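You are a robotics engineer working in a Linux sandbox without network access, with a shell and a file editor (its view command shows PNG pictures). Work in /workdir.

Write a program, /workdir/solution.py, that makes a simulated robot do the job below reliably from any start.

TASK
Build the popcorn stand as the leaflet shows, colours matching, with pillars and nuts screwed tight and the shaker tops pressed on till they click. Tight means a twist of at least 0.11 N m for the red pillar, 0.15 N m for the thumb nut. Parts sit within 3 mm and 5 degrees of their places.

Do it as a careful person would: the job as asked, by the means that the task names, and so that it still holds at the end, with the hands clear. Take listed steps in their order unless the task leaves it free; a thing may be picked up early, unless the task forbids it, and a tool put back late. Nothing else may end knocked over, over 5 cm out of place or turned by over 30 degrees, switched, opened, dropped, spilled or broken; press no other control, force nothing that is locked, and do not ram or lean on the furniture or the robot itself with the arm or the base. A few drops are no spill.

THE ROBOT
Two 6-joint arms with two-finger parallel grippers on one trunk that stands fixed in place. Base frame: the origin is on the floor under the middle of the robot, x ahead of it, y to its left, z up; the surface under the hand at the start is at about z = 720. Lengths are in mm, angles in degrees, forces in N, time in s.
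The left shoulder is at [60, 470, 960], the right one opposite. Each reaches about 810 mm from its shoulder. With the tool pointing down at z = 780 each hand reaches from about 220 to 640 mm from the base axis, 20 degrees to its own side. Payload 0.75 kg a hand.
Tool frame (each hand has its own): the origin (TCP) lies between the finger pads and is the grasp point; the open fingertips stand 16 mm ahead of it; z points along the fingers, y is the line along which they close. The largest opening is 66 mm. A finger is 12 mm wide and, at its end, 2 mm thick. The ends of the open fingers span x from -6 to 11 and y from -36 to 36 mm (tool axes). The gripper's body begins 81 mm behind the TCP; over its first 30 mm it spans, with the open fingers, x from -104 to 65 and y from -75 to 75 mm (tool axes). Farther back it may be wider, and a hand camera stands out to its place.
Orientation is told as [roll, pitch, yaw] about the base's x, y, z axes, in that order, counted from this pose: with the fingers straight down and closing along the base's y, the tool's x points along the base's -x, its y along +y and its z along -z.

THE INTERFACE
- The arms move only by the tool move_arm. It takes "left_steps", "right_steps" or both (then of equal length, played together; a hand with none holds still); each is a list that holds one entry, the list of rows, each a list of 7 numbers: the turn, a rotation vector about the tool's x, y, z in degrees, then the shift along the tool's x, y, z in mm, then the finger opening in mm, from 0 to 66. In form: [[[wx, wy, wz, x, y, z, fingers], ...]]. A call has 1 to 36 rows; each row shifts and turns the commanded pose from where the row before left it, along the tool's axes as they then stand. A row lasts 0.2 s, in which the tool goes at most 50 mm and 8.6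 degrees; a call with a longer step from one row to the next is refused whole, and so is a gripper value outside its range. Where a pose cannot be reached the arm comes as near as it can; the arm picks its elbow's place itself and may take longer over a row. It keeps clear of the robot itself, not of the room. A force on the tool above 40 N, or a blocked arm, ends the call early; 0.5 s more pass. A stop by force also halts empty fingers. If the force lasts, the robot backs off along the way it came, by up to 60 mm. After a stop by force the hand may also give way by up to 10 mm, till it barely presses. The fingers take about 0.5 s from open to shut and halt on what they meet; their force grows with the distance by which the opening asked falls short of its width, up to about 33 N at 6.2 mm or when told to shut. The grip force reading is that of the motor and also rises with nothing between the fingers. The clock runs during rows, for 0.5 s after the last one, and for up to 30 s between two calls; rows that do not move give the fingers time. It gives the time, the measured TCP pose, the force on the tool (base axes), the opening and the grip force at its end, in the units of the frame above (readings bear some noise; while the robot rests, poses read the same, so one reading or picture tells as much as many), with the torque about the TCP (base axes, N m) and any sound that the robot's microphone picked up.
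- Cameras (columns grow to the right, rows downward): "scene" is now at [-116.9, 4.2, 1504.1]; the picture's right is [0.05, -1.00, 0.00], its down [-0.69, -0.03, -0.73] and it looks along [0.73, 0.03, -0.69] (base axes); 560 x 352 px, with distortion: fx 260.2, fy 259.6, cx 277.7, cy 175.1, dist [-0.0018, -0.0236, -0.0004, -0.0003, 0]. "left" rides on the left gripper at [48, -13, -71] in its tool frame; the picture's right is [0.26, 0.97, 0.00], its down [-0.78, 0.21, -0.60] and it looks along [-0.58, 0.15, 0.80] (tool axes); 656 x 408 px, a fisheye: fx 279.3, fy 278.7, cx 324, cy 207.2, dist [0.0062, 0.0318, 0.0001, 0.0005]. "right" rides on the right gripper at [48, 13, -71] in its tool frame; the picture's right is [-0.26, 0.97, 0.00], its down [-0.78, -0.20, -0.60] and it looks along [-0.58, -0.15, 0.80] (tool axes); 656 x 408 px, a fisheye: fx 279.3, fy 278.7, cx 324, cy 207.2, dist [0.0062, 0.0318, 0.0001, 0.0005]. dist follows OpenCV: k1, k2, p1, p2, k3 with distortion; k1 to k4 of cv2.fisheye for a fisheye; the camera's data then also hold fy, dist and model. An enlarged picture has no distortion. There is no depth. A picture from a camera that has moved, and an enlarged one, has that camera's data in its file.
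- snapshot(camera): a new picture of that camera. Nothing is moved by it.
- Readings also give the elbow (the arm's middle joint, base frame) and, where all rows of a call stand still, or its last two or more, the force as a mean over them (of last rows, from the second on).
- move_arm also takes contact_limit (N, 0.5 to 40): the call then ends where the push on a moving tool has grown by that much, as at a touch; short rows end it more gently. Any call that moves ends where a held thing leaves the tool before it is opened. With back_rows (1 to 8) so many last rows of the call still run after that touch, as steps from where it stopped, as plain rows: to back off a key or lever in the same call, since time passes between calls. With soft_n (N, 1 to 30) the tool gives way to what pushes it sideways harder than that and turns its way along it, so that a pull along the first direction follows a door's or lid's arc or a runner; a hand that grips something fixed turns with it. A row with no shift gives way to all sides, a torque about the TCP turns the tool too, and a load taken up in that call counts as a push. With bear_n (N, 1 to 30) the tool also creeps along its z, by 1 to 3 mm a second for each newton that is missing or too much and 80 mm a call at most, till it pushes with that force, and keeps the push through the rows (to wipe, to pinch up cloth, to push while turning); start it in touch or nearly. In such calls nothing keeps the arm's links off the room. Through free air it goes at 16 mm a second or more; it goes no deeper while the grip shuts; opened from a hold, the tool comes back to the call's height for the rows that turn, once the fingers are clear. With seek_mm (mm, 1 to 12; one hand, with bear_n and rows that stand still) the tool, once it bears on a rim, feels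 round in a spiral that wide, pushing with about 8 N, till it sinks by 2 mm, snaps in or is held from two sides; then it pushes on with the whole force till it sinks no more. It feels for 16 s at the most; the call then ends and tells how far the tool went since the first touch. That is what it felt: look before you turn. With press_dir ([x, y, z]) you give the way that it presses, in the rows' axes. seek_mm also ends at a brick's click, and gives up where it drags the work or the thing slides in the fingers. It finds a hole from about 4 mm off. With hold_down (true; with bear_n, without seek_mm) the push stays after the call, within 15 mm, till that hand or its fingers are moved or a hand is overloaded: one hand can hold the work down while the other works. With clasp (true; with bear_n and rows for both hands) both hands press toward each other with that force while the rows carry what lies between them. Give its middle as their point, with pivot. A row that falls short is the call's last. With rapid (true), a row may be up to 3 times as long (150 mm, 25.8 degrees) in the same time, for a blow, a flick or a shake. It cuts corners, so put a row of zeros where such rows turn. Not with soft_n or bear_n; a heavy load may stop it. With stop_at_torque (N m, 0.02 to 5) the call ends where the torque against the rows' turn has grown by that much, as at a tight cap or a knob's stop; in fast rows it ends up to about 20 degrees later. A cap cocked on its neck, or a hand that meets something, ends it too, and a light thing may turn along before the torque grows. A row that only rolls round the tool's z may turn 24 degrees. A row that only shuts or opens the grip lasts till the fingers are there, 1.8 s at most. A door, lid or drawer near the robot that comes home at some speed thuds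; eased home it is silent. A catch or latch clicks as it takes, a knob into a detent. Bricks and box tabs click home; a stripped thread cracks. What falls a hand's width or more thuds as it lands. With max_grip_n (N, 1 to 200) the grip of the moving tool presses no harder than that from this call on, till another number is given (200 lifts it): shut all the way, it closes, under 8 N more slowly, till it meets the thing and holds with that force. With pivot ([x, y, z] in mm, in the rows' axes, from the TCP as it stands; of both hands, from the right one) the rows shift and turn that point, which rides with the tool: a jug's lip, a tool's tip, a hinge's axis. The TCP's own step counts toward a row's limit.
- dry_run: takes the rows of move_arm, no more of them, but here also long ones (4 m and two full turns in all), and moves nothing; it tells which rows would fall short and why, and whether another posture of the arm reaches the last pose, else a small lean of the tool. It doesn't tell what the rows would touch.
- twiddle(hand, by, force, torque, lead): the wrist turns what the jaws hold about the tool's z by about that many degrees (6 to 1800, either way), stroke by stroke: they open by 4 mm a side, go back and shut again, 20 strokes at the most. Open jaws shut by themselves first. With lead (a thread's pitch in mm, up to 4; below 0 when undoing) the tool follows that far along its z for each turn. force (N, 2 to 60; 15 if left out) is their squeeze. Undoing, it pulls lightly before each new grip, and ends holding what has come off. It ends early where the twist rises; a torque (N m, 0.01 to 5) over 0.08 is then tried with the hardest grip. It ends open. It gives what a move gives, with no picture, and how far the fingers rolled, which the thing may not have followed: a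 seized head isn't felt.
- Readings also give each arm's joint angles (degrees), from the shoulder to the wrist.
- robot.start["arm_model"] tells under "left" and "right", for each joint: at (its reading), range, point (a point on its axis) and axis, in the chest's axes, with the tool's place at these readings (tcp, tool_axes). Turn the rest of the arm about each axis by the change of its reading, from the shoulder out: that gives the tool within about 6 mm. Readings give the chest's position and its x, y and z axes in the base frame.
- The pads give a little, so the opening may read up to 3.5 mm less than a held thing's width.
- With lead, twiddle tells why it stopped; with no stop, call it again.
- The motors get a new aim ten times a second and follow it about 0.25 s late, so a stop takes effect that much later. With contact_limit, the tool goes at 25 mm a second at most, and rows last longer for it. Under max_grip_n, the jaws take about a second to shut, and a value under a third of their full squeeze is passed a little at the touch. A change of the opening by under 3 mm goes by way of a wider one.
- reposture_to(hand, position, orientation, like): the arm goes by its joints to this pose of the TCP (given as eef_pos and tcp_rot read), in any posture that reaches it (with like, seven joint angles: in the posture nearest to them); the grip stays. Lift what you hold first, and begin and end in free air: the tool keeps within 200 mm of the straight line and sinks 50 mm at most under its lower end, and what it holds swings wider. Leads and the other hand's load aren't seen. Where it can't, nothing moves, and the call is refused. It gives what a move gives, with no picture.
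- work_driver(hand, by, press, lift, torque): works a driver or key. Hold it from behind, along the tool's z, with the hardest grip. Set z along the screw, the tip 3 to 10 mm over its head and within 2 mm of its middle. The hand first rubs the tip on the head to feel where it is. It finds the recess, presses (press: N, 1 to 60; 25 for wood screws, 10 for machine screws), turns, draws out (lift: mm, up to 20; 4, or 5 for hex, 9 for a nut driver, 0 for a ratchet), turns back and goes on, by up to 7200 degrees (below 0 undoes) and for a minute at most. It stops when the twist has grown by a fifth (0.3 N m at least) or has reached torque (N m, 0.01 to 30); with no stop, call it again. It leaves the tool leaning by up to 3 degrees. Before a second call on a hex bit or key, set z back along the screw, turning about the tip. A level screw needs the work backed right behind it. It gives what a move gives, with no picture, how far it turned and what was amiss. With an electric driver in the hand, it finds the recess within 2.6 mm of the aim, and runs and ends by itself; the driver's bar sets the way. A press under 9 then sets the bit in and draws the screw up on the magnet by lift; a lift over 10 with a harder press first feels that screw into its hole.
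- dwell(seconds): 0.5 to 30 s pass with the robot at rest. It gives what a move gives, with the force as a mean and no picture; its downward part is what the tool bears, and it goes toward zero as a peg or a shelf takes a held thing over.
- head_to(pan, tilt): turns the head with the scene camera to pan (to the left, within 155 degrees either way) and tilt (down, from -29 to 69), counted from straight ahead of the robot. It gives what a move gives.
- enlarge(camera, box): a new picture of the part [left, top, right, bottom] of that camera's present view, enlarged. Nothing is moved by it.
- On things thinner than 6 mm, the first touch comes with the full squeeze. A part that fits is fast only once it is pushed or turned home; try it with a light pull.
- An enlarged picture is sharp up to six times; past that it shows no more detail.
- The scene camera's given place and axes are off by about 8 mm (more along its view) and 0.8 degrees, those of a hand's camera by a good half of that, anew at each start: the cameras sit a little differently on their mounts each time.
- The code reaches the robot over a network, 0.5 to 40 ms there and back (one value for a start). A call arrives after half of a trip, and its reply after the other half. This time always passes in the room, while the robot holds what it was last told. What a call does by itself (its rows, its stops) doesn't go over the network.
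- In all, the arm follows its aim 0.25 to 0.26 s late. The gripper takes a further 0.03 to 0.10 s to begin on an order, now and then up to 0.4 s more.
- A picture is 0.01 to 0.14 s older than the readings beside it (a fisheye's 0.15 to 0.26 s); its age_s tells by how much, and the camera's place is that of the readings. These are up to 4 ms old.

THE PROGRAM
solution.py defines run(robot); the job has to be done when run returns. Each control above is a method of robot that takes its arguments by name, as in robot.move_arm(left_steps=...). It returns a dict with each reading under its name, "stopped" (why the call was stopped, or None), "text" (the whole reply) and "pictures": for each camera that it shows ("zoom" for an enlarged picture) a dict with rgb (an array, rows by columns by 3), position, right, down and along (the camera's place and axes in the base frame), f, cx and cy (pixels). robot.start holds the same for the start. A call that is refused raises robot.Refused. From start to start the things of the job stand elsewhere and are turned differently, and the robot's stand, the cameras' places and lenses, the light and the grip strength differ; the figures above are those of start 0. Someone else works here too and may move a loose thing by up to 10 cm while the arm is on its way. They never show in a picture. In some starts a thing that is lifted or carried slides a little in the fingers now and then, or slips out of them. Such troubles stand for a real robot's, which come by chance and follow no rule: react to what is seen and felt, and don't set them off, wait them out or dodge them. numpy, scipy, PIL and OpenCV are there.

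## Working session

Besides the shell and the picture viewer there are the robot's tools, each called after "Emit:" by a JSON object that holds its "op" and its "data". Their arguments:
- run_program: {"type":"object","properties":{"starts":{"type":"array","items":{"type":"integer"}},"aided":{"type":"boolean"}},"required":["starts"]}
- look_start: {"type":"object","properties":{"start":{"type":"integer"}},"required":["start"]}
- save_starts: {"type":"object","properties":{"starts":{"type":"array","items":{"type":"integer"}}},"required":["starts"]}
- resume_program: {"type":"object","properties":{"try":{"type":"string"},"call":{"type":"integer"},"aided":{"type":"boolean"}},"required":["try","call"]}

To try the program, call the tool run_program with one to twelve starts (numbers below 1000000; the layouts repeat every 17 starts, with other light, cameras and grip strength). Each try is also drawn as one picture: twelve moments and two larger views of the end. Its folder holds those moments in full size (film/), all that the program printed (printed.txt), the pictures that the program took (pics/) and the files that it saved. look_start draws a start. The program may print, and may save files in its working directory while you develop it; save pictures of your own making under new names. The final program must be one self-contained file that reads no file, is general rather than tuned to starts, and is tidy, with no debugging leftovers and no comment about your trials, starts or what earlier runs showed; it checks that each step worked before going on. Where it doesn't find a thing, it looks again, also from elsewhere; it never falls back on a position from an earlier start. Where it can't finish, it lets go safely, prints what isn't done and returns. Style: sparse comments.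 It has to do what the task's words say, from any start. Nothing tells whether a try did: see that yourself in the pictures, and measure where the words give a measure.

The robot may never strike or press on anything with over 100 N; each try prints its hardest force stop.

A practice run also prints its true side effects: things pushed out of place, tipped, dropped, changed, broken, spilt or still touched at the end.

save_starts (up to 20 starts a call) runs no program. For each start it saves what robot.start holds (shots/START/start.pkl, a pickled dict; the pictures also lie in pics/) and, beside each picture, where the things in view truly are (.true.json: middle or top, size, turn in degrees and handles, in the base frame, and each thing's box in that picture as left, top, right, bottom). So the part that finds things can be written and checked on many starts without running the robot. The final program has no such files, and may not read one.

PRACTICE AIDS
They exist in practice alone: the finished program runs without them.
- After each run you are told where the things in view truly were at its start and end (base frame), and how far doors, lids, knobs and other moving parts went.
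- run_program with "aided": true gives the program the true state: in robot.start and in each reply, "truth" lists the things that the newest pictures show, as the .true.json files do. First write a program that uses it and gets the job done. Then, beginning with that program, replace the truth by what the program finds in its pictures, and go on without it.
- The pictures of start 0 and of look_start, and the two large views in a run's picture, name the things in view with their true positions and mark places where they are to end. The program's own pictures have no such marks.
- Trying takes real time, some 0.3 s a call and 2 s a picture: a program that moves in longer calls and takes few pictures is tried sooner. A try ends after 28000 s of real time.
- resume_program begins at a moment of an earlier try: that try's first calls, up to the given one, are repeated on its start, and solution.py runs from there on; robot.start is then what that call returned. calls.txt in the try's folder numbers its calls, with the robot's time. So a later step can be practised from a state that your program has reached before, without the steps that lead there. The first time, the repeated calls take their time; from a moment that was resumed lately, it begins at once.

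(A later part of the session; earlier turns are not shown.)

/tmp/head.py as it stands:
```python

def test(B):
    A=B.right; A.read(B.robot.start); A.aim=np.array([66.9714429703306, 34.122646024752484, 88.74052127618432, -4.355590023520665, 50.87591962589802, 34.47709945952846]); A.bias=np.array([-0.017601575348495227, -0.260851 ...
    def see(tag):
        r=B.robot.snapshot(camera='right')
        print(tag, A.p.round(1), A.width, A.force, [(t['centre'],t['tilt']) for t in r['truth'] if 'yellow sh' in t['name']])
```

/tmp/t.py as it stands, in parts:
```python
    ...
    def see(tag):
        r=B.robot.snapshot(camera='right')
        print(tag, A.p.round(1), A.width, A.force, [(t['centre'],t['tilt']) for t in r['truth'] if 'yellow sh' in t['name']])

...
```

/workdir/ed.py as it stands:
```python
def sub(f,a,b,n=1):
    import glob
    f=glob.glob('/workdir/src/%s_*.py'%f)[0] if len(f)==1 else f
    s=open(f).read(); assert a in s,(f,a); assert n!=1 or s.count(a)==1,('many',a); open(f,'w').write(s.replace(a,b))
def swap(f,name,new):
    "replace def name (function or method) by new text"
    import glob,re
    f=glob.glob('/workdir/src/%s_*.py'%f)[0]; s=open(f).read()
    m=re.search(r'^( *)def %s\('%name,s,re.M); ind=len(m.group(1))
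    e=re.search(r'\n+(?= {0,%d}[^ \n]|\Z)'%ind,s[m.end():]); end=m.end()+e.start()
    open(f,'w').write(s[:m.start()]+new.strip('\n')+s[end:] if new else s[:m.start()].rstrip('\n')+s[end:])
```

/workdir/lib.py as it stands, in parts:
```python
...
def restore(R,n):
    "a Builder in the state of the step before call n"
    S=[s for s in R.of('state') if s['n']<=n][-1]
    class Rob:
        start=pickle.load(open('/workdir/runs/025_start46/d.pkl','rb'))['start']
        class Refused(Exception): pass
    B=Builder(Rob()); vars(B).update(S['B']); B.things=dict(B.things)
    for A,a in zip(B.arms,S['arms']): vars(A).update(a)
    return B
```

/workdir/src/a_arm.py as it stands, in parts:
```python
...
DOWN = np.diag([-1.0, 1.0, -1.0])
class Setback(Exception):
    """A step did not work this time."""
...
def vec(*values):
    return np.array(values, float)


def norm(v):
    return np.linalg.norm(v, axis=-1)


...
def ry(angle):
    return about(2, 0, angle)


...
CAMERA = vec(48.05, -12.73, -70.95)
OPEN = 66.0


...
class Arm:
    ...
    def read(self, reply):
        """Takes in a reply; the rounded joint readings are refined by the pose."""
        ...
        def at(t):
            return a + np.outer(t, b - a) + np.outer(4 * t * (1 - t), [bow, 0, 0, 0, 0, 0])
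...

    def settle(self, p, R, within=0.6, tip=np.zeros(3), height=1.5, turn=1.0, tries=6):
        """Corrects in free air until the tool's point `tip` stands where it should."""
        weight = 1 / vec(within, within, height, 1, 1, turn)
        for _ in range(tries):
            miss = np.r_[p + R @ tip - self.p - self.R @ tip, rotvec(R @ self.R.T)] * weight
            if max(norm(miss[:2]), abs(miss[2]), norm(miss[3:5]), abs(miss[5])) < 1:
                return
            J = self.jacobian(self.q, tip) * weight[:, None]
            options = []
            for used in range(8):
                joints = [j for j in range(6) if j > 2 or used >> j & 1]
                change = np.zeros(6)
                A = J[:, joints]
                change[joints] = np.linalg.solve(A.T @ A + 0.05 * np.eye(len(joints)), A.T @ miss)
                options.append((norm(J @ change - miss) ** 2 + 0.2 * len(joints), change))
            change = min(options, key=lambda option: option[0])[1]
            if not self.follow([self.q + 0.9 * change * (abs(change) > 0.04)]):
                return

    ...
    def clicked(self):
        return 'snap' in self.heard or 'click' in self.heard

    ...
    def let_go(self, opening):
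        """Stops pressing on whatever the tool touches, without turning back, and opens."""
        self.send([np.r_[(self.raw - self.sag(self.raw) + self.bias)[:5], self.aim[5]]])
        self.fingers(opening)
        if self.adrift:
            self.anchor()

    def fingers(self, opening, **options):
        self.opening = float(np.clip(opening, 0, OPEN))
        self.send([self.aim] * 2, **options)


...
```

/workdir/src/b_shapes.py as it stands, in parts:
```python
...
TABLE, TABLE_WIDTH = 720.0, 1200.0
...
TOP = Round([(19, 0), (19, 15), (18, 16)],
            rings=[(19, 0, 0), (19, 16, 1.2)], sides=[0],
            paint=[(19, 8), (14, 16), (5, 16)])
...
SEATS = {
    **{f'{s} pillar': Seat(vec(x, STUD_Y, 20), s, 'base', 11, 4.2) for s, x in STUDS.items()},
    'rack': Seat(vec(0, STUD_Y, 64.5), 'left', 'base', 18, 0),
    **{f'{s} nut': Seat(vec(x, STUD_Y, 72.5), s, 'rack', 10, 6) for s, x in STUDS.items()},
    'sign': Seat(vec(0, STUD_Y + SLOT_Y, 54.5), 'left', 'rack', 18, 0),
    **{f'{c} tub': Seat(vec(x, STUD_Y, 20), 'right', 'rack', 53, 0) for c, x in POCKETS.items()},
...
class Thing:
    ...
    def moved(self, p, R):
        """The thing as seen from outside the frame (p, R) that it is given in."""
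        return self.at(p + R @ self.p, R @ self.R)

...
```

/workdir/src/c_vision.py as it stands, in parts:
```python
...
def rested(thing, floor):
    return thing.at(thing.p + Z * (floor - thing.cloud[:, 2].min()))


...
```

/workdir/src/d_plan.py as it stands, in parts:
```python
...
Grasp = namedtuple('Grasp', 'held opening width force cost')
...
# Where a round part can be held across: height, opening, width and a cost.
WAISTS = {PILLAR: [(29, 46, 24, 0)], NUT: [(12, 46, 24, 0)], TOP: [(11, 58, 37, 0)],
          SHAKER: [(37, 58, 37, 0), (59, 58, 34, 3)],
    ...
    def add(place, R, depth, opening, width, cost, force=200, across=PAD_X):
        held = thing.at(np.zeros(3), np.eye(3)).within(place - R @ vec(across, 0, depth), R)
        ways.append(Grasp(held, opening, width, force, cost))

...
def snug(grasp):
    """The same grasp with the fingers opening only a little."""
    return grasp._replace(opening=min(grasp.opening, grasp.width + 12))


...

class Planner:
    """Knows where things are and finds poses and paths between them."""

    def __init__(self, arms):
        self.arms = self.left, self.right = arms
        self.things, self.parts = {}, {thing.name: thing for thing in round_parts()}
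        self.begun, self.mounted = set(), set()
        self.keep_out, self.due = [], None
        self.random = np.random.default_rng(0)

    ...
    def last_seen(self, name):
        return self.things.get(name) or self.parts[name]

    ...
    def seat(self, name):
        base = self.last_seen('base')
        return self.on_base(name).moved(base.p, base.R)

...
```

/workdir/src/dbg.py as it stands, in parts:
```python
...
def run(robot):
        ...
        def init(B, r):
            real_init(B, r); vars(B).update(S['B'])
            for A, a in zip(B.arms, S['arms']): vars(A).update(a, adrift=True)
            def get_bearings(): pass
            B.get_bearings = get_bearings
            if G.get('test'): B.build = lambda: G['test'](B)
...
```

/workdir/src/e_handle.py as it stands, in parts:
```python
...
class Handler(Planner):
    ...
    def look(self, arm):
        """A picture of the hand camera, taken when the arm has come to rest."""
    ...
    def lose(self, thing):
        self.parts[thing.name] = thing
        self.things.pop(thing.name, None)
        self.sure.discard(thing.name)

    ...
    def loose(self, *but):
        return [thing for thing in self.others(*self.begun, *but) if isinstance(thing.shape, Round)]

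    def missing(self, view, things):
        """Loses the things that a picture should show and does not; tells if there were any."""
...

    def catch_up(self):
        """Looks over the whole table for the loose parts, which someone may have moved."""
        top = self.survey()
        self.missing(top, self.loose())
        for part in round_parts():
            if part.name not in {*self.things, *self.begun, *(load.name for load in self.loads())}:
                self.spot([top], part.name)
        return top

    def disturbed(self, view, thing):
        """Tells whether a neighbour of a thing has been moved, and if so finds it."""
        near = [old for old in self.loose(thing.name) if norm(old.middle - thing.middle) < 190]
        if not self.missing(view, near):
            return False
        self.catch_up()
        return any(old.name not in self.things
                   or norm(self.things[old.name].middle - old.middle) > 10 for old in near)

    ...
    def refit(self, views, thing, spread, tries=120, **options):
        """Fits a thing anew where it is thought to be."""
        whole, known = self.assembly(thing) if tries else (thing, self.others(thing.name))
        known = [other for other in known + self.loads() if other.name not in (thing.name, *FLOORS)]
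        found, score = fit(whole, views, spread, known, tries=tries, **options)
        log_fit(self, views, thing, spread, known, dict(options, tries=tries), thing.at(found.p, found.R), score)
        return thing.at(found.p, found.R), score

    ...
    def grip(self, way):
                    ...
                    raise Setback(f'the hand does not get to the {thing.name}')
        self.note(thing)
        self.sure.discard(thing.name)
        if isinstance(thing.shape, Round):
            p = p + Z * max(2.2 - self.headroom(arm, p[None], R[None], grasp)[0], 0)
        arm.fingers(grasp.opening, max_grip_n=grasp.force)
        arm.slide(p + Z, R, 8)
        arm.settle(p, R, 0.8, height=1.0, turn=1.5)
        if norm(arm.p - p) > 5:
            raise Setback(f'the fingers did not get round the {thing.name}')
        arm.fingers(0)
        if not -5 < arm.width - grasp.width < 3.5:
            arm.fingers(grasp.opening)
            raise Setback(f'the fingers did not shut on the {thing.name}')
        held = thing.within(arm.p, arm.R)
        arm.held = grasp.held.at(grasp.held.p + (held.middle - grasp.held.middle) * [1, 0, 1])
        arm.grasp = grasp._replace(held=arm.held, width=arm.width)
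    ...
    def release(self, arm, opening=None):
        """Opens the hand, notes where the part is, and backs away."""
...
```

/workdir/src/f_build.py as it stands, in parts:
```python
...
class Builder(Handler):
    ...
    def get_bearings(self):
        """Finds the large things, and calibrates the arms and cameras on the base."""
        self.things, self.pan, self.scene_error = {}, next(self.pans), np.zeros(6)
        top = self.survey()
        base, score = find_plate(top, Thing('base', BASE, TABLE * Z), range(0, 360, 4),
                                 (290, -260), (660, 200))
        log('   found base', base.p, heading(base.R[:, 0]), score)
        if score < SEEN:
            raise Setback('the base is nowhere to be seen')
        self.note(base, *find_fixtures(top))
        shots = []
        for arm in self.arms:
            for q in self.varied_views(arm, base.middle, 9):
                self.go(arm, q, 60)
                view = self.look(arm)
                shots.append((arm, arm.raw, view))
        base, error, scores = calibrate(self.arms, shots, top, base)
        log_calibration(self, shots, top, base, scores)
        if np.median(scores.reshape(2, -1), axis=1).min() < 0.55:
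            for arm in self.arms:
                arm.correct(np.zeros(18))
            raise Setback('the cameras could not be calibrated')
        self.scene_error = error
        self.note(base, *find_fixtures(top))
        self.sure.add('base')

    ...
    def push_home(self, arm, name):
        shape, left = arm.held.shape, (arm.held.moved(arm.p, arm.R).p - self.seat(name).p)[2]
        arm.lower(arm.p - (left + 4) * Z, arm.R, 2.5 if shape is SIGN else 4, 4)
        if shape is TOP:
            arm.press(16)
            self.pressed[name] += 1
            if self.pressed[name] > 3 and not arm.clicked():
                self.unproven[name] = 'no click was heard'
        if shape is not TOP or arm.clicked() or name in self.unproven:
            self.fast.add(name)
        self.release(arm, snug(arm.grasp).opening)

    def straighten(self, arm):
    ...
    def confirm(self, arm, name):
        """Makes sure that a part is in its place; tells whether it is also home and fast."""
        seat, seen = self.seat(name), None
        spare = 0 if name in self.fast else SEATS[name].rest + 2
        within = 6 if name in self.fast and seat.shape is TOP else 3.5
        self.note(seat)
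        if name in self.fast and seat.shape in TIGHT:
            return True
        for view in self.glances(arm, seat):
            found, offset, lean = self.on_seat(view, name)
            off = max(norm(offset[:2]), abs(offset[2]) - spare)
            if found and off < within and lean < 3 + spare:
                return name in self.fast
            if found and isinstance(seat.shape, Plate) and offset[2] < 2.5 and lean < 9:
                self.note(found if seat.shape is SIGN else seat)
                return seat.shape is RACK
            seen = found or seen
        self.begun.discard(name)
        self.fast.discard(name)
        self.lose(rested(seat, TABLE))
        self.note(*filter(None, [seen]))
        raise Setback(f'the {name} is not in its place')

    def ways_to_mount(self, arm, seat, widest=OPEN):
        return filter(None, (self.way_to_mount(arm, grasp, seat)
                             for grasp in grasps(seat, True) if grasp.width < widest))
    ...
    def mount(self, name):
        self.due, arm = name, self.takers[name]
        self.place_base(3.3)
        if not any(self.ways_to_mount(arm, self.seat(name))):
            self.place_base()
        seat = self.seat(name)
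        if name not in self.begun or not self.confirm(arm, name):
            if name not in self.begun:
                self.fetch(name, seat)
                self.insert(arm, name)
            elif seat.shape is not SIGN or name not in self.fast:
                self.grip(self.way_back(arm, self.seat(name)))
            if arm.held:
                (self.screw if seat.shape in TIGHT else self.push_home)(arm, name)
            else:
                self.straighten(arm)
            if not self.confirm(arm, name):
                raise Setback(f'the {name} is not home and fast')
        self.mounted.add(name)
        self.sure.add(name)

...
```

```bash
cd /workdir && export OMP_NUM_THREADS=1 && cp -r src src_bak_043 && python - <<'E'
from ed import *
sub('a', '''tries=6):
        """Corrects in free air until the tool's point `tip` stands where it should."""
        weight = 1 / vec(within, within, height, 1, 1, turn)
        for _ in range(tries):
''', '''tries=7):
        """Corrects until the tool's point `tip` stands where it should, or just clear of a touch."""
        weight = 1 / vec(within, within, height, 1, 1, turn)
        for _ in range(tries):
            if self.force[2] > TOUCH:
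                p = vec(*p[:2], max(p[2], self.p[2] + 1.8))
''')
sub('a', "OPEN = 66.0\n", "OPEN, TOUCH = 66.0, 8.0\n")
sub('d', '''class Planner:
''', '''class Known(dict):
    """The things whose places are known, by name."""

    def __missing__(self, name):
        raise Setback(f'the {name} has been lost from sight')


class Planner:
''')
sub('d', "self.things, self.parts = {}, {", "self.things, self.parts = Known(), {")
sub('f', "self.things, self.pan, self.scene_error = {}, next", "self.things, self.pan, self.scene_error = Known(), next")
sub('e', '''        if not self.missing(view, near):
            return False
        self.catch_up()
''', '''        if not self.missing(view, near):
            return False
        self.catch_up(thing.name)
''')
sub('e', '''    def catch_up(self):
''', '''    def catch_up(self, *but):
''')
sub('e', "self.missing(top, self.loose())", "self.missing(top, self.loose(*but))")
sub('e', "if norm(arm.p - p) > 5:", "if norm(arm.p - p) > 6.5:")
sub('d', "TOP: [(11, 58, 37, 0)]", "TOP: [(12, 58, 37, 0)]")
sub('f', '''        if shape is not TOP or arm.clicked() or name in self.unproven:
            self.fast.add(name)
        self.release(arm, snug(arm.grasp).opening)
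''', '''            self.work_free(arm)
        if shape is not TOP or arm.clicked() or name in self.unproven:
            self.fast.add(name)
        self.release(arm, snug(arm.grasp).opening)

    def work_free(self, arm):
        """Opens and nearly shuts the fingers until the top does not cling to either."""
        top = arm.held.moved(arm.p, arm.R)
        for _ in range(5):
            arm.let_go(snug(arm.grasp).opening)
            found, score = self.refit([self.look(arm)], top, (1.5, 3, 1.5, 2, 2, 0), frame=arm.R)
            if score > 0.5 and abs((found.middle - arm.p) @ arm.R[:, 1]) < 3:
                return
            arm.fingers(2 * TOP.radius + 1)
''')
E
grep -n "self.things\b" src/*.py | grep " = " | head; python build.py final; python lint.py
```

```text
src/b_shapes.py:157:        self.things, self.middle, self.cloud = things, things[0].middle, things[0].cloud
src/b_shapes.py:160:        outlines = [thing.outline(eye, [other for other in self.things[1:] if other is not thing])
src/d_plan.py:103:        self.things, self.parts = Known(), {thing.name: thing for thing in round_parts()}
src/d_plan.py:112:                self.things['base'] = levelled(thing)
src/d_plan.py:115:                self.things[thing.name] = thing
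src/d_plan.py:188:        reach, aside = norm((P - taker.origin)[:, :2]), self.things['wall'].distance(P)
src/d_plan.py:286:        base, yaw = self.things['base'], heading(self.things['base'].R[:, 0])
src/d_plan.py:287:        middle = np.mean([self.things[name].p[1] for name in FLOORS[1:]])
src/e_handle.py:137:        count = len(self.things)
src/f_build.py:22:        self.things, self.pan, self.scene_error = Known(), next(self.pans), np.zeros(6)
long lines []
2164 lines
unused def run
unused global run
288 101         """Corrects until the tool's point `tip` stands where it should, or just clear of a touch."""
```

```bash
cd /workdir && export OMP_NUM_THREADS=1 && python - <<'E'
from ed import *
sub('a', "Corrects until the tool's point `tip` stands where it should, or just clear of a touch.", "Corrects until the tool's point `tip` is where it should be, or clear of a touch.")
head=open('/tmp/head.py').read()
open('/tmp/t.py','w').write(head+'''    top=B.last_seen('yellow top'); B.lose(top)
    A.held=top.at(vec(0.1,0,16.6),ry(3)@DOWN); A.grasp=Grasp(A.held,58,36.3,200,0)
    A.fingers(48.3); see('open')
    for i in range(5):
        B.work_free(A); see('free'); A.fingers(0)
    B.work_free(A); B.release(A,48.3); see('end')
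    raise KeyboardInterrupt
''')
E
python build.py dev from=043_start1067:1310 test=/tmp/t.py
```

```text
resume at call 1310
2290 lines
```

Emit:
{"op": "resume_program", "data": {"try": "043_start1067", "call": 1346, "aided": true}}

```text
start 1067: the program ran to its end; ended at 1646 s after 45 calls; force stops 0; side effects: none; picture: runs/049_start1067/film.png
truly, at the start (base frame, mm): popcorn stand base middle [553.0, -9.0, 736.0], turned -82.0 degrees; tub rack middle [558.0, 295.0, 749.0], turned -90.0 degrees; popcorn sign middle [658.0, 295.0, 775.0], turned -90.0 degrees; blue striped popcorn tub middle [702.0, -508.0, 763.0], turned -126.0 degrees; salt shaker middle [381.0, -122.0, 753.0], turned -134.0 degrees; yellow striped popcorn tub middle [308.0, -301.0, 763.0], turned 26.0 degrees; cheese shaker middle [744.0, -361.0, 739.0], turned -90.0 degrees; red striped popcorn tub middle [449.0, -287.0, 772.0], turned 158.0 degrees; chilli shaker middle [760.0, -283.0, 753.0], turned -120.0 degrees; red pillar middle [446.0, 449.0, 751.0], turned 72.0 degrees; thumb nut middle [375.0, 111.0, 730.0], turned 37.0 degrees; red pillar middle [385.0, 58.0, 751.0], turned 136.0 degrees; thumb nut middle [401.0, -14.0, 730.0], turned 149.0 degrees; blue shaker top middle [545.0, -307.0, 737.0], turned 121.0 degrees; yellow shaker top middle [457.0, -495.0, 728.0], turned -179.0 degrees; red shaker top middle [565.0, -517.0, 728.0], turned -51.0 degrees
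truly, at the end (base frame, mm): popcorn stand base middle [316.0, -29.0, 736.0], turned -87.0 degrees; tub rack middle [345.0, -28.0, 788.0], turned -87.0 degrees; popcorn sign middle [380.0, -26.0, 820.0], turned -87.0 degrees; blue striped popcorn tub middle [334.0, 38.0, 783.0], turned -62.0 degrees; salt shaker middle [260.0, 33.0, 765.0], turned -81.0 degrees; yellow striped popcorn tub middle [338.0, -28.0, 783.0], turned -143.0 degrees; cheese shaker middle [263.0, -31.0, 765.0], turned -61.0 degrees; red striped popcorn tub middle [341.0, -94.0, 783.0], turned -170.0 degrees; chilli shaker middle [267.0, -97.0, 765.0], turned -110.0 degrees; red pillar middle [332.0, 91.0, 771.0], turned 104.0 degrees; thumb nut middle [332.0, 91.0, 802.0], turned 51.0 degrees; thumb nut middle [344.0, -147.0, 802.0], turned -145.0 degrees; blue shaker top middle [260.0, 33.0, 796.0], turned 173.0 degrees; yellow shaker top middle [263.0, -31.0, 796.0], turned -135.0 degrees; red shaker top middle [565.0, -517.0, 728.0], turned -51.0 degrees; green parts board middle [550.0, -305.0, 724.0], turned -90.0 degrees
open [261.4 -30.6 805.2] 47.9 [-0.9 -4.1 -0.7] [([261.0, -26.0, 798.0], 5)]
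free [261.8 -29.7 805.8] 47.9 [-1.4 -2.7 -0.5] [([263.0, -32.0, 796.0], 0)]
free [261.8 -29.4 806.3] 48.5 [-0.1  0.5 -0.8] [([264.0, -32.0, 796.0], 0)]
free [261.8 -29.2 806.6] 48.8 [ 0.3  1.9 -0.4] [([263.0, -32.0, 796.0], 0)]
free [261.8 -29.1 806.7] 48.8 [0.7 1.3 0. ] [([263.0, -32.0, 796.0], 0)]
free [262.1 -29.  807. ] 48.8 [-0.9  0.2 -0.7] [([263.0, -31.0, 796.0], 0)]
end [260.1 -30.2 862.5] 48.8 [ 0.4  1.  -4.4] [([263.0, -31.0, 796.0], 0)]
t 1646.4 []
```

```bash
cd /workdir && grep "fit " runs/049_start1067/log.txt
```

```text
   fit 1316 work_free yellow top 0.83 d [-2.1  4.7  1.9] r [-2.9  1.3 -0.1] ERR [-1.1  0.7  0.5] tilt 5
   fit 1321 work_free yellow top 0.90 d [-0.9 -1.7  0.1] r [-2.6  2.9 -0. ] ERR [-1.9  0.3  0.8] tilt 0
   fit 1327 work_free yellow top 0.89 d [-0.9 -2.8 -0.4] r [-2.5  3.2  0. ] ERR [-2.4  0.2  1.1] tilt 0
   fit 1333 work_free yellow top 0.92 d [-1.2 -2.6 -0.7] r [-2.4  3.3  0. ] ERR [-1.6  0.7  1.2] tilt 0
   fit 1339 work_free yellow top 0.90 d [-1.1 -2.8 -1.2] r [-2.7  3.  -0. ] ERR [-1.6  0.5  0.9] tilt 0
   fit 1345 work_free yellow top 0.90 d [-2.1 -1.9 -1. ] r [-2.1  3.8  0.1] ERR [-2.3  0.5  1.2] tilt 0
   fit 1351 work_free yellow top 0.90 d [-2.1 -2.2 -1.4] r [-1.6  3.9  0.1] ERR [-2.   0.4  1.2] tilt 0
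```

```bash
cd /workdir && export OMP_NUM_THREADS=1 && python - <<'E'
from ed import *
sub('f', "@ arm.R[:, 1]) < 3:", "@ arm.R[:, 1]) < 3.7:")
sub('f', '''        self.begun.discard(name)
        self.fast.discard(name)
        self.lose(rested(seat, TABLE))
''', '''        self.lose(rested(seat, TABLE))
        if seat.shape is TOP:
            self.confirm(arm, SEATS[name].guide)
        for names in (self.begun, self.fast, self.mounted):
            names.discard(name)
''')
sub('f', '''        self.due, arm = name, self.takers[name]
''', '''        if SEATS[name].guide not in ('base', *self.mounted):
            self.mount(SEATS[name].guide)
        self.due, arm = name, self.takers[name]
''')
E
sed -i 's/B.things=dict(B.things)/B.things=Known(B.things)/' lib.py
sed -i "s/real_init(B, r); vars(B).update(S\['B'\])/real_init(B, r); vars(B).update(S['B']); B.things = Known(B.things)/" src/dbg.py
python build.py final; python lint.py; python build.py dev most=12; (python mock.py 1 & python mock2.py 5; wait) 2>&1 | tail -5 | cut -c1-200
```

```text
long lines []
2168 lines
unused def run
unused global run
2278 lines
     shift right nut ('left', (5.7), ([460., -65., 730.]), 0)
     shift blue tub ('right', (2.7), ([ 550., -335.,  772.]), 0)
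     shift blue shaker ('right', (4.8), ([ 460., -410.,  762.]), 0)
     shift yellow shaker ('right', (1.5), ([ 460., -470.,  762.]), 0)
     shift yellow top ('right', (2.4), ([ 460., -470.,  737.]), 0)
```

Emit:
{"op": "run_program", "data": {"starts": [1071,1072,1073,1076,1080,1081,1083,1084,1085,1074]}}

```text
start 1071: the program ran to its end; ended at 1629 s after 1393 calls; force stops 0; side effects: none; picture: runs/050_start1071/film.png
truly, at the start (base frame, mm): popcorn stand base middle [538.0, 49.0, 736.0], turned 1.0 degrees; tub rack middle [558.0, 295.0, 749.0], turned -90.0 degrees; popcorn sign middle [658.0, 295.0, 775.0], turned -90.0 degrees; blue striped popcorn tub middle [726.0, -474.0, 744.0], turned -147.0 degrees; salt shaker middle [416.0, -237.0, 762.0], turned -173.0 degrees; yellow striped popcorn tub middle [655.0, -281.0, 772.0], turned 4.0 degrees; cheese shaker middle [477.0, -412.0, 762.0], turned 116.0 degrees; red striped popcorn tub middle [557.0, -227.0, 772.0], turned 54.0 degrees; chilli shaker middle [466.0, -326.0, 762.0], turned 165.0 degrees; red pillar middle [351.0, 369.0, 751.0], turned -157.0 degrees; thumb nut middle [369.0, -39.0, 730.0], turned 14.0 degrees; red pillar middle [383.0, 186.0, 751.0], turned -100.0 degrees; thumb nut middle [393.0, 311.0, 730.0], turned 114.0 degrees; blue shaker top middle [358.0, -339.0, 728.0], turned -114.0 degrees; yellow shaker top middle [311.0, -141.0, 728.0], turned -127.0 degrees; red shaker top middle [526.0, -303.0, 737.0], turned -15.0 degrees
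truly, at the end (base frame, mm): popcorn stand base middle [306.0, -25.0, 736.0], turned -91.0 degrees; tub rack middle [335.0, -26.0, 788.0], turned -91.0 degrees; popcorn sign middle [369.0, -27.0, 820.0], turned -91.0 degrees; blue striped popcorn tub middle [329.0, 41.0, 783.0], turned -106.0 degrees; salt shaker middle [254.0, 42.0, 765.0], turned -123.0 degrees; yellow striped popcorn tub middle [328.0, -25.0, 783.0], turned 54.0 degrees; cheese shaker middle [253.0, -23.0, 765.0], turned -4.0 degrees; red striped popcorn tub middle [327.0, -90.0, 783.0], turned 85.0 degrees; chilli shaker middle [252.0, -90.0, 765.0], turned -156.0 degrees; thumb nut middle [326.0, -144.0, 802.0], turned 124.0 degrees; red pillar middle [326.0, -144.0, 771.0], turned -131.0 degrees; thumb nut middle [330.0, 94.0, 802.0], turned 142.0 degrees; blue shaker top middle [254.0, 42.0, 796.0], turned -65.0 degrees; yellow shaker top middle [253.0, -23.0, 796.0], turned -129.0 degrees; red shaker top middle [252.0, -90.0, 796.0], turned 35.0 degrees
t 1629.0 ['1275 the yellow top has swung round in the fingers']

start 1072: the program ran to its end; ended at 1633 s after 1353 calls; force stops 0; side effects: none; picture: runs/050_start1072/film.png
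truly, at the start (base frame, mm): popcorn stand base middle [439.0, -8.0, 736.0], turned -145.0 degrees; tub rack middle [558.0, 295.0, 749.0], turned -90.0 degrees; popcorn sign middle [658.0, 295.0, 775.0], turned -90.0 degrees; blue striped popcorn tub middle [673.0, -264.0, 772.0], turned 14.0 degrees; salt shaker middle [796.0, -381.0, 753.0], turned -94.0 degrees; yellow striped popcorn tub middle [592.0, -271.0, 772.0], turned 1.0 degrees; cheese shaker middle [500.0, -421.0, 762.0], turned -88.0 degrees; red striped popcorn tub middle [462.0, -323.0, 772.0], turned 178.0 degrees; chilli shaker middle [504.0, -195.0, 762.0], turned -59.0 degrees; red pillar middle [360.0, 204.0, 732.0], turned 104.0 degrees; thumb nut middle [461.0, 394.0, 739.0], turned 133.0 degrees; red pillar middle [357.0, 408.0, 751.0], turned -155.0 degrees; thumb nut middle [424.0, 455.0, 730.0], turned 57.0 degrees; blue shaker top middle [630.0, -475.0, 728.0], turned 58.0 degrees; yellow shaker top middle [330.0, -317.0, 728.0], turned 119.0 degrees; red shaker top middle [398.0, -227.0, 734.0], turned -81.0 degrees
truly, at the end (base frame, mm): popcorn stand base middle [309.0, -26.0, 736.0], turned -92.0 degrees; tub rack middle [339.0, -28.0, 788.0], turned -92.0 degrees; popcorn sign middle [373.0, -30.0, 820.0], turned -92.0 degrees; blue striped popcorn tub middle [333.0, 39.0, 783.0], turned -74.0 degrees; salt shaker middle [259.0, 43.0, 765.0], turned -46.0 degrees; yellow striped popcorn tub middle [332.0, -27.0, 783.0], turned 42.0 degrees; cheese shaker middle [257.0, -23.0, 765.0], turned 119.0 degrees; red striped popcorn tub middle [329.0, -92.0, 783.0], turned -140.0 degrees; chilli shaker middle [254.0, -89.0, 765.0], turned 19.0 degrees; red pillar middle [326.0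, -146.0, 771.0], turned 20.0 degrees; thumb nut middle [326.0, -146.0, 802.0], turned 148.0 degrees; thumb nut middle [336.0, 92.0, 802.0], turned 101.0 degrees; blue shaker top middle [259.0, 43.0, 796.0], turned 127.0 degrees; yellow shaker top middle [257.0, -23.0, 796.0], turned 166.0 degrees; red shaker top middle [254.0, -89.0, 796.0], turned -63.0 degrees
t 1633.0 ['808 the sign is not home and fast']

start 1073: the program ran to its end; ended at 1627 s after 1355 calls; force stops 0; side effects: none; picture: runs/050_start1073/film.png
truly, at the start (base frame, mm): popcorn stand base middle [531.0, 8.0, 736.0], turned -91.0 degrees; tub rack middle [558.0, 295.0, 749.0], turned -90.0 degrees; popcorn sign middle [658.0, 295.0, 775.0], turned -90.0 degrees; blue striped popcorn tub middle [723.0, -286.0, 763.0], turned -23.0 degrees; salt shaker middle [669.0, -422.0, 762.0], turned -82.0 degrees; yellow striped popcorn tub middle [615.0, -294.0, 772.0], turned -12.0 degrees; cheese shaker middle [564.0, -493.0, 753.0], turned 172.0 degrees; red striped popcorn tub middle [304.0, -330.0, 763.0], turned -135.0 degrees; chilli shaker middle [314.0, -58.0, 753.0], turned 57.0 degrees; red pillar middle [387.0, 314.0, 751.0], turned 28.0 degrees; thumb nut middle [436.0, 291.0, 739.0], turned -100.0 degrees; red pillar middle [376.0, 182.0, 751.0], turned -166.0 degrees; thumb nut middle [479.0, 481.0, 730.0], turned -145.0 degrees; blue shaker top middle [399.0, 33.0, 728.0], turned 160.0 degrees; yellow shaker top middle [556.0, -191.0, 737.0], turned -133.0 degrees; red shaker top middle [313.0, -194.0, 728.0], turned -95.0 degrees
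truly, at the end (base frame, mm): popcorn stand base middle [340.0, -18.0, 736.0], turned -100.0 degrees; tub rack middle [370.0, -23.0, 788.0], turned -100.0 degrees; popcorn sign middle [404.0, -30.0, 820.0], turned -100.0 degrees; blue striped popcorn tub middle [373.0, 43.0, 783.0], turned -147.0 degrees; salt shaker middle [299.0, 56.0, 765.0], turned -81.0 degrees; yellow striped popcorn tub middle [364.0, -21.0, 783.0], turned 30.0 degrees; cheese shaker middle [289.0, -9.0, 765.0], turned 13.0 degrees; red striped popcorn tub middle [350.0, -87.0, 783.0], turned 67.0 degrees; chilli shaker middle [277.0, -73.0, 765.0], turned 49.0 degrees; red pillar middle [382.0, 96.0, 771.0], turned 139.0 degrees; thumb nut middle [342.0, -139.0, 802.0], turned -18.0 degrees; red pillar middle [342.0, -139.0, 771.0], turned -59.0 degrees; thumb nut middle [382.0, 96.0, 802.0], turned -120.0 degrees; blue shaker top middle [299.0, 56.0, 796.0], turned 151.0 degrees; yellow shaker top middle [289.0, -9.0, 796.0], turned -111.0 degrees; red shaker top middle [277.0, -73.0, 796.0], turned -83.0 degrees
t 1627.0 []

start 1076: the program ran to its end; ended at 1720 s after 1457 calls; force stops 0; side effects: none; picture: runs/050_start1076/film.png
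truly, at the start (base frame, mm): popcorn stand base middle [331.0, -117.0, 736.0], turned -4.0 degrees; tub rack middle [558.0, 195.0, 749.0], turned -90.0 degrees; popcorn sign middle [658.0, 195.0, 775.0], turned -90.0 degrees; blue striped popcorn tub middle [757.0, -377.0, 763.0], turned -59.0 degrees; salt shaker middle [538.0, -602.0, 739.0], turned 6.0 degrees; yellow striped popcorn tub middle [521.0, -462.0, 772.0], turned -170.0 degrees; cheese shaker middle [736.0, -461.0, 753.0], turned -102.0 degrees; red striped popcorn tub middle [614.0, -138.0, 763.0], turned 31.0 degrees; chilli shaker middle [435.0, -299.0, 762.0], turned -20.0 degrees; red pillar middle [390.0, 124.0, 751.0], turned 155.0 degrees; thumb nut middle [608.0, 33.0, 730.0], turned 5.0 degrees; red pillar middle [436.0, 30.0, 751.0], turned 176.0 degrees; thumb nut middle [363.0, 273.0, 730.0], turned -119.0 degrees; blue shaker top middle [420.0, -569.0, 728.0], turned 36.0 degrees; yellow shaker top middle [731.0, -530.0, 728.0], turned 122.0 degrees; red shaker top middle [294.0, -439.0, 728.0], turned 137.0 degrees
truly, at the end (base frame, mm): popcorn stand base middle [320.0, -20.0, 736.0], turned -93.0 degrees; tub rack middle [349.0, -22.0, 788.0], turned -93.0 degrees; popcorn sign middle [383.0, -24.0, 820.0], turned -94.0 degrees; blue striped popcorn tub middle [346.0, 45.0, 783.0], turned 45.0 degrees; salt shaker middle [271.0, 49.0, 765.0], turned 174.0 degrees; yellow striped popcorn tub middle [342.0, -20.0, 783.0], turned 28.0 degrees; cheese shaker middle [267.0, -17.0, 765.0], turned 132.0 degrees; red striped popcorn tub middle [337.0, -88.0, 783.0], turned 63.0 degrees; chilli shaker middle [264.0, -83.0, 765.0], turned 15.0 degrees; red pillar middle [348.0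, 98.0, 771.0], turned -118.0 degrees; thumb nut middle [335.0, -140.0, 802.0], turned 119.0 degrees; red pillar middle [335.0, -140.0, 771.0], turned -18.0 degrees; thumb nut middle [348.0, 98.0, 802.0], turned -70.0 degrees; blue shaker top middle [271.0, 49.0, 796.0], turned 120.0 degrees; yellow shaker top middle [267.0, -17.0, 796.0], turned 127.0 degrees; red shaker top middle [264.0, -83.0, 796.0], turned 144.0 degrees
t 1719.9 ['1075 the blue shaker is not in the hand as it should be']

start 1080: the program ran to its end; ended at 1742 s after 1462 calls; force stops 1, the hardest at 40 N; side effects: none; picture: runs/050_start1080/film.png
truly, at the start (base frame, mm): popcorn stand base middle [443.0, 8.0, 736.0], turned -175.0 degrees; tub rack middle [558.0, 295.0, 749.0], turned -90.0 degrees; popcorn sign middle [658.0, 295.0, 775.0], turned -90.0 degrees; blue striped popcorn tub middle [496.0, -393.0, 772.0], turned -20.0 degrees; salt shaker middle [557.0, -501.0, 753.0], turned 16.0 degrees; yellow striped popcorn tub middle [624.0, -186.0, 772.0], turned 30.0 degrees; cheese shaker middle [365.0, -141.0, 753.0], turned 165.0 degrees; red striped popcorn tub middle [781.0, -267.0, 763.0], turned 177.0 degrees; chilli shaker middle [632.0, 44.0, 753.0], turned 61.0 degrees; red pillar middle [365.0, 265.0, 732.0], turned -93.0 degrees; thumb nut middle [377.0, 170.0, 730.0], turned -95.0 degrees; red pillar middle [430.0, 422.0, 760.0], turned 58.0 degrees; thumb nut middle [450.0, 237.0, 739.0], turned -27.0 degrees; blue shaker top middle [453.0, -147.0, 728.0], turned -169.0 degrees; yellow shaker top middle [471.0, -207.0, 737.0], turned 93.0 degrees; red shaker top middle [403.0, -300.0, 735.0], turned 116.0 degrees
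truly, at the end (base frame, mm): popcorn stand base middle [298.0, -29.0, 736.0], turned -94.0 degrees; tub rack middle [327.0, -32.0, 788.0], turned -94.0 degrees; popcorn sign middle [361.0, -34.0, 820.0], turned -95.0 degrees; blue striped popcorn tub middle [324.0, 37.0, 783.0], turned -23.0 degrees; salt shaker middle [250.0, 42.0, 765.0], turned 173.0 degrees; yellow striped popcorn tub middle [320.0, -30.0, 783.0], turned 52.0 degrees; cheese shaker middle [245.0, -24.0, 765.0], turned 2.0 degrees; red striped popcorn tub middle [316.0, -96.0, 783.0], turned 101.0 degrees; chilli shaker middle [240.0, -90.0, 765.0], turned 47.0 degrees; red pillar middle [310.0, -149.0, 771.0], turned 117.0 degrees; thumb nut middle [310.0, -149.0, 802.0], turned -110.0 degrees; thumb nut middle [329.0, 88.0, 802.0], turned -52.0 degrees; blue shaker top middle [250.0, 42.0, 796.0], turned -124.0 degrees; yellow shaker top middle [245.0, -24.0, 796.0], turned 139.0 degrees; red shaker top middle [240.0, -90.0, 796.0], turned -168.0 degrees
t 1742.4 ['350 left hand out of reach, approached as far as the arm can', '375 the fingers did not shut on the right pillar', '1033 the red tub is no longer where it was', '1371 the red top has to be taken another way', '1395 the red top has swung round in the fingers']

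start 1081: the program ran to its end; ended at 1733 s after 1426 calls; force stops 0; side effects: none; picture: runs/050_start1081/film.png
truly, at the start (base frame, mm): popcorn stand base middle [557.0, -3.0, 736.0], turned -90.0 degrees; tub rack middle [558.0, 295.0, 749.0], turned -90.0 degrees; popcorn sign middle [658.0, 295.0, 775.0], turned -90.0 degrees; blue striped popcorn tub middle [475.0, -190.0, 772.0], turned -74.0 degrees; salt shaker middle [738.0, -484.0, 753.0], turned -66.0 degrees; yellow striped popcorn tub middle [426.0, -296.0, 772.0], turned -161.0 degrees; cheese shaker middle [607.0, -374.0, 762.0], turned -94.0 degrees; red striped popcorn tub middle [763.0, -291.0, 763.0], turned 78.0 degrees; chilli shaker middle [631.0, -176.0, 762.0], turned 11.0 degrees; red pillar middle [364.0, 216.0, 751.0], turned 116.0 degrees; thumb nut middle [356.0, 95.0, 730.0], turned 16.0 degrees; red pillar middle [465.0, 270.0, 760.0], turned -97.0 degrees; thumb nut middle [463.0, 348.0, 739.0], turned 89.0 degrees; blue shaker top middle [561.0, -447.0, 733.0], turned 44.0 degrees; yellow shaker top middle [338.0, -367.0, 728.0], turned 17.0 degrees; red shaker top middle [354.0, -173.0, 728.0], turned 76.0 degrees
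truly, at the end (base frame, mm): popcorn stand base middle [318.0, -38.0, 736.0], turned -94.0 degrees; tub rack middle [348.0, -40.0, 788.0], turned -94.0 degrees; popcorn sign middle [382.0, -43.0, 820.0], turned -94.0 degrees; blue striped popcorn tub middle [344.0, 28.0, 783.0], turned -94.0 degrees; salt shaker middle [269.0, 32.0, 765.0], turned -39.0 degrees; yellow striped popcorn tub middle [340.0, -40.0, 783.0], turned -132.0 degrees; cheese shaker middle [266.0, -34.0, 765.0], turned 143.0 degrees; red striped popcorn tub middle [336.0, -105.0, 783.0], turned 155.0 degrees; chilli shaker middle [262.0, -100.0, 765.0], turned 17.0 degrees; red pillar middle [333.0, -158.0, 771.0], turned 122.0 degrees; thumb nut middle [333.0, -158.0, 802.0], turned 166.0 degrees; thumb nut middle [347.0, 80.0, 802.0], turned 68.0 degrees; blue shaker top middle [269.0, 32.0, 796.0], turned -36.0 degrees; yellow shaker top middle [266.0, -34.0, 796.0], turned 53.0 degrees; red shaker top middle [262.0, -100.0, 796.0], turned 93.0 degrees
t 1733.3 ['1201 the blue top has to be taken another way', '1212 the blue top has to be taken another way', '1225 the blue top has to be taken another way', '1233 the blue top is no longer where it was', '1264 the blue top has swung round in the fingers']

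start 1083: the program ran to its end; ended at 1670 s after 1418 calls; force stops 0; side effects: none; picture: runs/050_start1083/film.png
truly, at the start (base frame, mm): popcorn stand base middle [445.0, -16.0, 736.0], turned 94.0 degrees; tub rack middle [558.0, 295.0, 749.0], turned -90.0 degrees; popcorn sign middle [658.0, 295.0, 775.0], turned -90.0 degrees; blue striped popcorn tub middle [777.0, -424.0, 763.0], turned -16.0 degrees; salt shaker middle [310.0, -255.0, 753.0], turned -116.0 degrees; yellow striped popcorn tub middle [582.0, -223.0, 772.0], turned -117.0 degrees; cheese shaker middle [605.0, -351.0, 762.0], turned 120.0 degrees; red striped popcorn tub middle [741.0, -245.0, 745.0], turned -73.0 degrees; chilli shaker middle [480.0, -235.0, 762.0], turned 17.0 degrees; red pillar middle [479.0, 480.0, 751.0], turned -58.0 degrees; thumb nut middle [364.0, 230.0, 730.0], turned 168.0 degrees; red pillar middle [398.0, 464.0, 751.0], turned -27.0 degrees; thumb nut middle [457.0, 280.0, 739.0], turned 32.0 degrees; blue shaker top middle [396.0, -195.0, 733.0], turned 75.0 degrees; yellow shaker top middle [626.0, -110.0, 728.0], turned -12.0 degrees; red shaker top middle [297.0, -353.0, 728.0], turned -35.0 degrees
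truly, at the end (base frame, mm): popcorn stand base middle [319.0, -30.0, 736.0], turned -91.0 degrees; tub rack middle [349.0, -31.0, 788.0], turned -91.0 degrees; popcorn sign middle [383.0, -32.0, 820.0], turned -91.0 degrees; blue striped popcorn tub middle [342.0, 35.0, 783.0], turned 32.0 degrees; salt shaker middle [268.0, 38.0, 765.0], turned 30.0 degrees; yellow striped popcorn tub middle [342.0, -30.0, 783.0], turned -87.0 degrees; cheese shaker middle [267.0, -28.0, 765.0], turned 149.0 degrees; red striped popcorn tub middle [340.0, -97.0, 783.0], turned 113.0 degrees; chilli shaker middle [266.0, -95.0, 765.0], turned 93.0 degrees; thumb nut middle [339.0, -149.0, 802.0], turned 77.0 degrees; red pillar middle [339.0, -149.0, 771.0], turned -168.0 degrees; thumb nut middle [343.0, 89.0, 802.0], turned 33.0 degrees; blue shaker top middle [268.0, 38.0, 796.0], turned 81.0 degrees; yellow shaker top middle [267.0, -28.0, 796.0], turned -143.0 degrees; red shaker top middle [266.0, -95.0, 796.0], turned -55.0 degrees
t 1669.7 ['611 a place is out of reach']

start 1084: the program ran to its end; ended at 1712 s after 1442 calls; force stops 0; side effects: none; picture: runs/050_start1084/film.png
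truly, at the start (base frame, mm): popcorn stand base middle [553.0, -9.0, 736.0], turned -82.0 degrees; tub rack middle [558.0, 295.0, 749.0], turned -90.0 degrees; popcorn sign middle [658.0, 295.0, 775.0], turned -90.0 degrees; blue striped popcorn tub middle [702.0, -508.0, 763.0], turned -126.0 degrees; salt shaker middle [381.0, -122.0, 753.0], turned -134.0 degrees; yellow striped popcorn tub middle [308.0, -301.0, 763.0], turned 26.0 degrees; cheese shaker middle [744.0, -361.0, 739.0], turned -90.0 degrees; red striped popcorn tub middle [449.0, -287.0, 772.0], turned 158.0 degrees; chilli shaker middle [760.0, -283.0, 753.0], turned -120.0 degrees; red pillar middle [446.0, 449.0, 751.0], turned 72.0 degrees; thumb nut middle [375.0, 111.0, 730.0], turned 37.0 degrees; red pillar middle [385.0, 58.0, 751.0], turned 136.0 degrees; thumb nut middle [401.0, -14.0, 730.0], turned 149.0 degrees; blue shaker top middle [545.0, -307.0, 737.0], turned 121.0 degrees; yellow shaker top middle [457.0, -495.0, 728.0], turned -179.0 degrees; red shaker top middle [565.0, -517.0, 728.0], turned -51.0 degrees
truly, at the end (base frame, mm): popcorn stand base middle [308.0, -33.0, 736.0], turned -89.0 degrees; tub rack middle [337.0, -33.0, 788.0], turned -89.0 degrees; popcorn sign middle [372.0, -33.0, 820.0], turned -89.0 degrees; blue striped popcorn tub middle [328.0, 34.0, 783.0], turned -55.0 degrees; salt shaker middle [254.0, 33.0, 765.0], turned 83.0 degrees; yellow striped popcorn tub middle [330.0, -32.0, 783.0], turned -173.0 degrees; cheese shaker middle [255.0, -33.0, 765.0], turned -36.0 degrees; red striped popcorn tub middle [330.0, -98.0, 783.0], turned -179.0 degrees; chilli shaker middle [256.0, -99.0, 765.0], turned -110.0 degrees; red pillar middle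 [328.0, 87.0, 771.0], turned 109.0 degrees; thumb nut middle [328.0, 87.0, 802.0], turned 76.0 degrees; red pillar middle [332.0, -151.0, 771.0], turned -43.0 degrees; thumb nut middle [332.0, -151.0, 802.0], turned -97.0 degrees; blue shaker top middle [254.0, 33.0, 796.0], turned 171.0 degrees; yellow shaker top middle [255.0, -33.0, 796.0], turned -108.0 degrees; red shaker top middle [256.0, -99.0, 796.0], turned 43.0 degrees
t 1711.7 []

start 1085: the program ran to its end; ended at 1505 s after 1262 calls; force stops 0; side effects: none; picture: runs/050_start1085/film.png
truly, at the start (base frame, mm): popcorn stand base middle [557.0, -3.0, 736.0], turned -85.0 degrees; tub rack middle [558.0, 295.0, 749.0], turned -90.0 degrees; popcorn sign middle [658.0, 295.0, 775.0], turned -90.0 degrees; blue striped popcorn tub middle [789.0, -388.0, 763.0], turned -41.0 degrees; salt shaker middle [641.0, -285.0, 762.0], turned 178.0 degrees; yellow striped popcorn tub middle [632.0, -203.0, 772.0], turned 29.0 degrees; cheese shaker middle [581.0, -482.0, 753.0], turned -157.0 degrees; red striped popcorn tub middle [320.0, -306.0, 763.0], turned -126.0 degrees; chilli shaker middle [456.0, -209.0, 762.0], turned 2.0 degrees; red pillar middle [450.0, 479.0, 751.0], turned -1.0 degrees; thumb nut middle [395.0, 184.0, 730.0], turned -54.0 degrees; red pillar middle [363.0, 300.0, 751.0], turned 64.0 degrees; thumb nut middle [378.0, -37.0, 730.0], turned 7.0 degrees; blue shaker top middle [552.0, -411.0, 737.0], turned -33.0 degrees; yellow shaker top middle [463.0, -490.0, 728.0], turned -113.0 degrees; red shaker top middle [475.0, -313.0, 737.0], turned 103.0 degrees
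truly, at the end (base frame, mm): popcorn stand base middle [308.0, -26.0, 736.0], turned -94.0 degrees; tub rack middle [338.0, -27.0, 788.0], turned -94.0 degrees; popcorn sign middle [372.0, -30.0, 820.0], turned -94.0 degrees; blue striped popcorn tub middle [335.0, 40.0, 783.0], turned -166.0 degrees; salt shaker middle [260.0, 44.0, 765.0], turned 93.0 degrees; yellow striped popcorn tub middle [331.0, -26.0, 783.0], turned 68.0 degrees; cheese shaker middle [256.0, -22.0, 765.0], turned -80.0 degrees; red striped popcorn tub middle [325.0, -93.0, 783.0], turned 60.0 degrees; chilli shaker middle [252.0, -88.0, 765.0], turned -3.0 degrees; thumb nut middle [338.0, 91.0, 802.0], turned 3.0 degrees; red pillar middle [323.0, -146.0, 771.0], turned -150.0 degrees; thumb nut middle [323.0, -146.0, 802.0], turned 81.0 degrees; blue shaker top middle [260.0, 44.0, 796.0], turned 3.0 degrees; yellow shaker top middle [256.0, -22.0, 796.0], turned -48.0 degrees; red shaker top middle [252.0, -88.0, 796.0], turned 149.0 degrees
t 1505.3 []

start 1074: the program ran to its end; ended at 1758 s after 1452 calls; force stops 0; side effects: none; picture: runs/050_start1074/film.png
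truly, at the start (base frame, mm): popcorn stand base middle [509.0, -6.0, 736.0], turned -97.0 degrees; tub rack middle [558.0, 295.0, 749.0], turned -90.0 degrees; popcorn sign middle [658.0, 295.0, 775.0], turned -90.0 degrees; blue striped popcorn tub middle [463.0, -295.0, 772.0], turned -126.0 degrees; salt shaker middle [770.0, -264.0, 753.0], turned -21.0 degrees; yellow striped popcorn tub middle [597.0, -220.0, 772.0], turned 23.0 degrees; cheese shaker middle [613.0, -344.0, 762.0], turned 126.0 degrees; red striped popcorn tub middle [731.0, -504.0, 763.0], turned -149.0 degrees; chilli shaker middle [649.0, -84.0, 753.0], turned 102.0 degrees; red pillar middle [517.0, 463.0, 733.0], turned 178.0 degrees; thumb nut middle [368.0, 416.0, 730.0], turned -97.0 degrees; red pillar middle [371.0, 166.0, 751.0], turned 53.0 degrees; blue shaker top middle [420.0, -211.0, 737.0], turned -177.0 degrees; yellow shaker top middle [332.0, -95.0, 728.0], turned -14.0 degrees; red shaker top middle [420.0, -433.0, 734.0], turned -44.0 degrees; grey parts board middle [550.0, 295.0, 733.0], turned -90.0 degrees
truly, at the end (base frame, mm): popcorn stand base middle [314.0, -20.0, 736.0], turned -95.0 degrees; tub rack middle [343.0, -21.0, 788.0], turned -95.0 degrees; popcorn sign middle [377.0, -25.0, 820.0], turned -95.0 degrees; blue striped popcorn tub middle [339.0, 45.0, 783.0], turned -94.0 degrees; salt shaker middle [267.0, 51.0, 765.0], turned 104.0 degrees; yellow striped popcorn tub middle [335.0, -22.0, 783.0], turned 58.0 degrees; cheese shaker middle [262.0, -15.0, 765.0], turned 170.0 degrees; red striped popcorn tub middle [331.0, -86.0, 783.0], turned -84.0 degrees; chilli shaker middle [256.0, -81.0, 765.0], turned -152.0 degrees; thumb nut middle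 [345.0, 97.0, 802.0], turned -100.0 degrees; red pillar middle [327.0, -140.0, 771.0], turned -25.0 degrees; thumb nut middle [327.0, -140.0, 802.0], turned -91.0 degrees; blue shaker top middle [267.0, 51.0, 796.0], turned -151.0 degrees; yellow shaker top middle [262.0, -15.0, 796.0], turned -49.0 degrees; red shaker top middle [256.0, -81.0, 796.0], turned 58.0 degrees
t 1757.8 ['1110 the blue shaker has to be taken another way']
```

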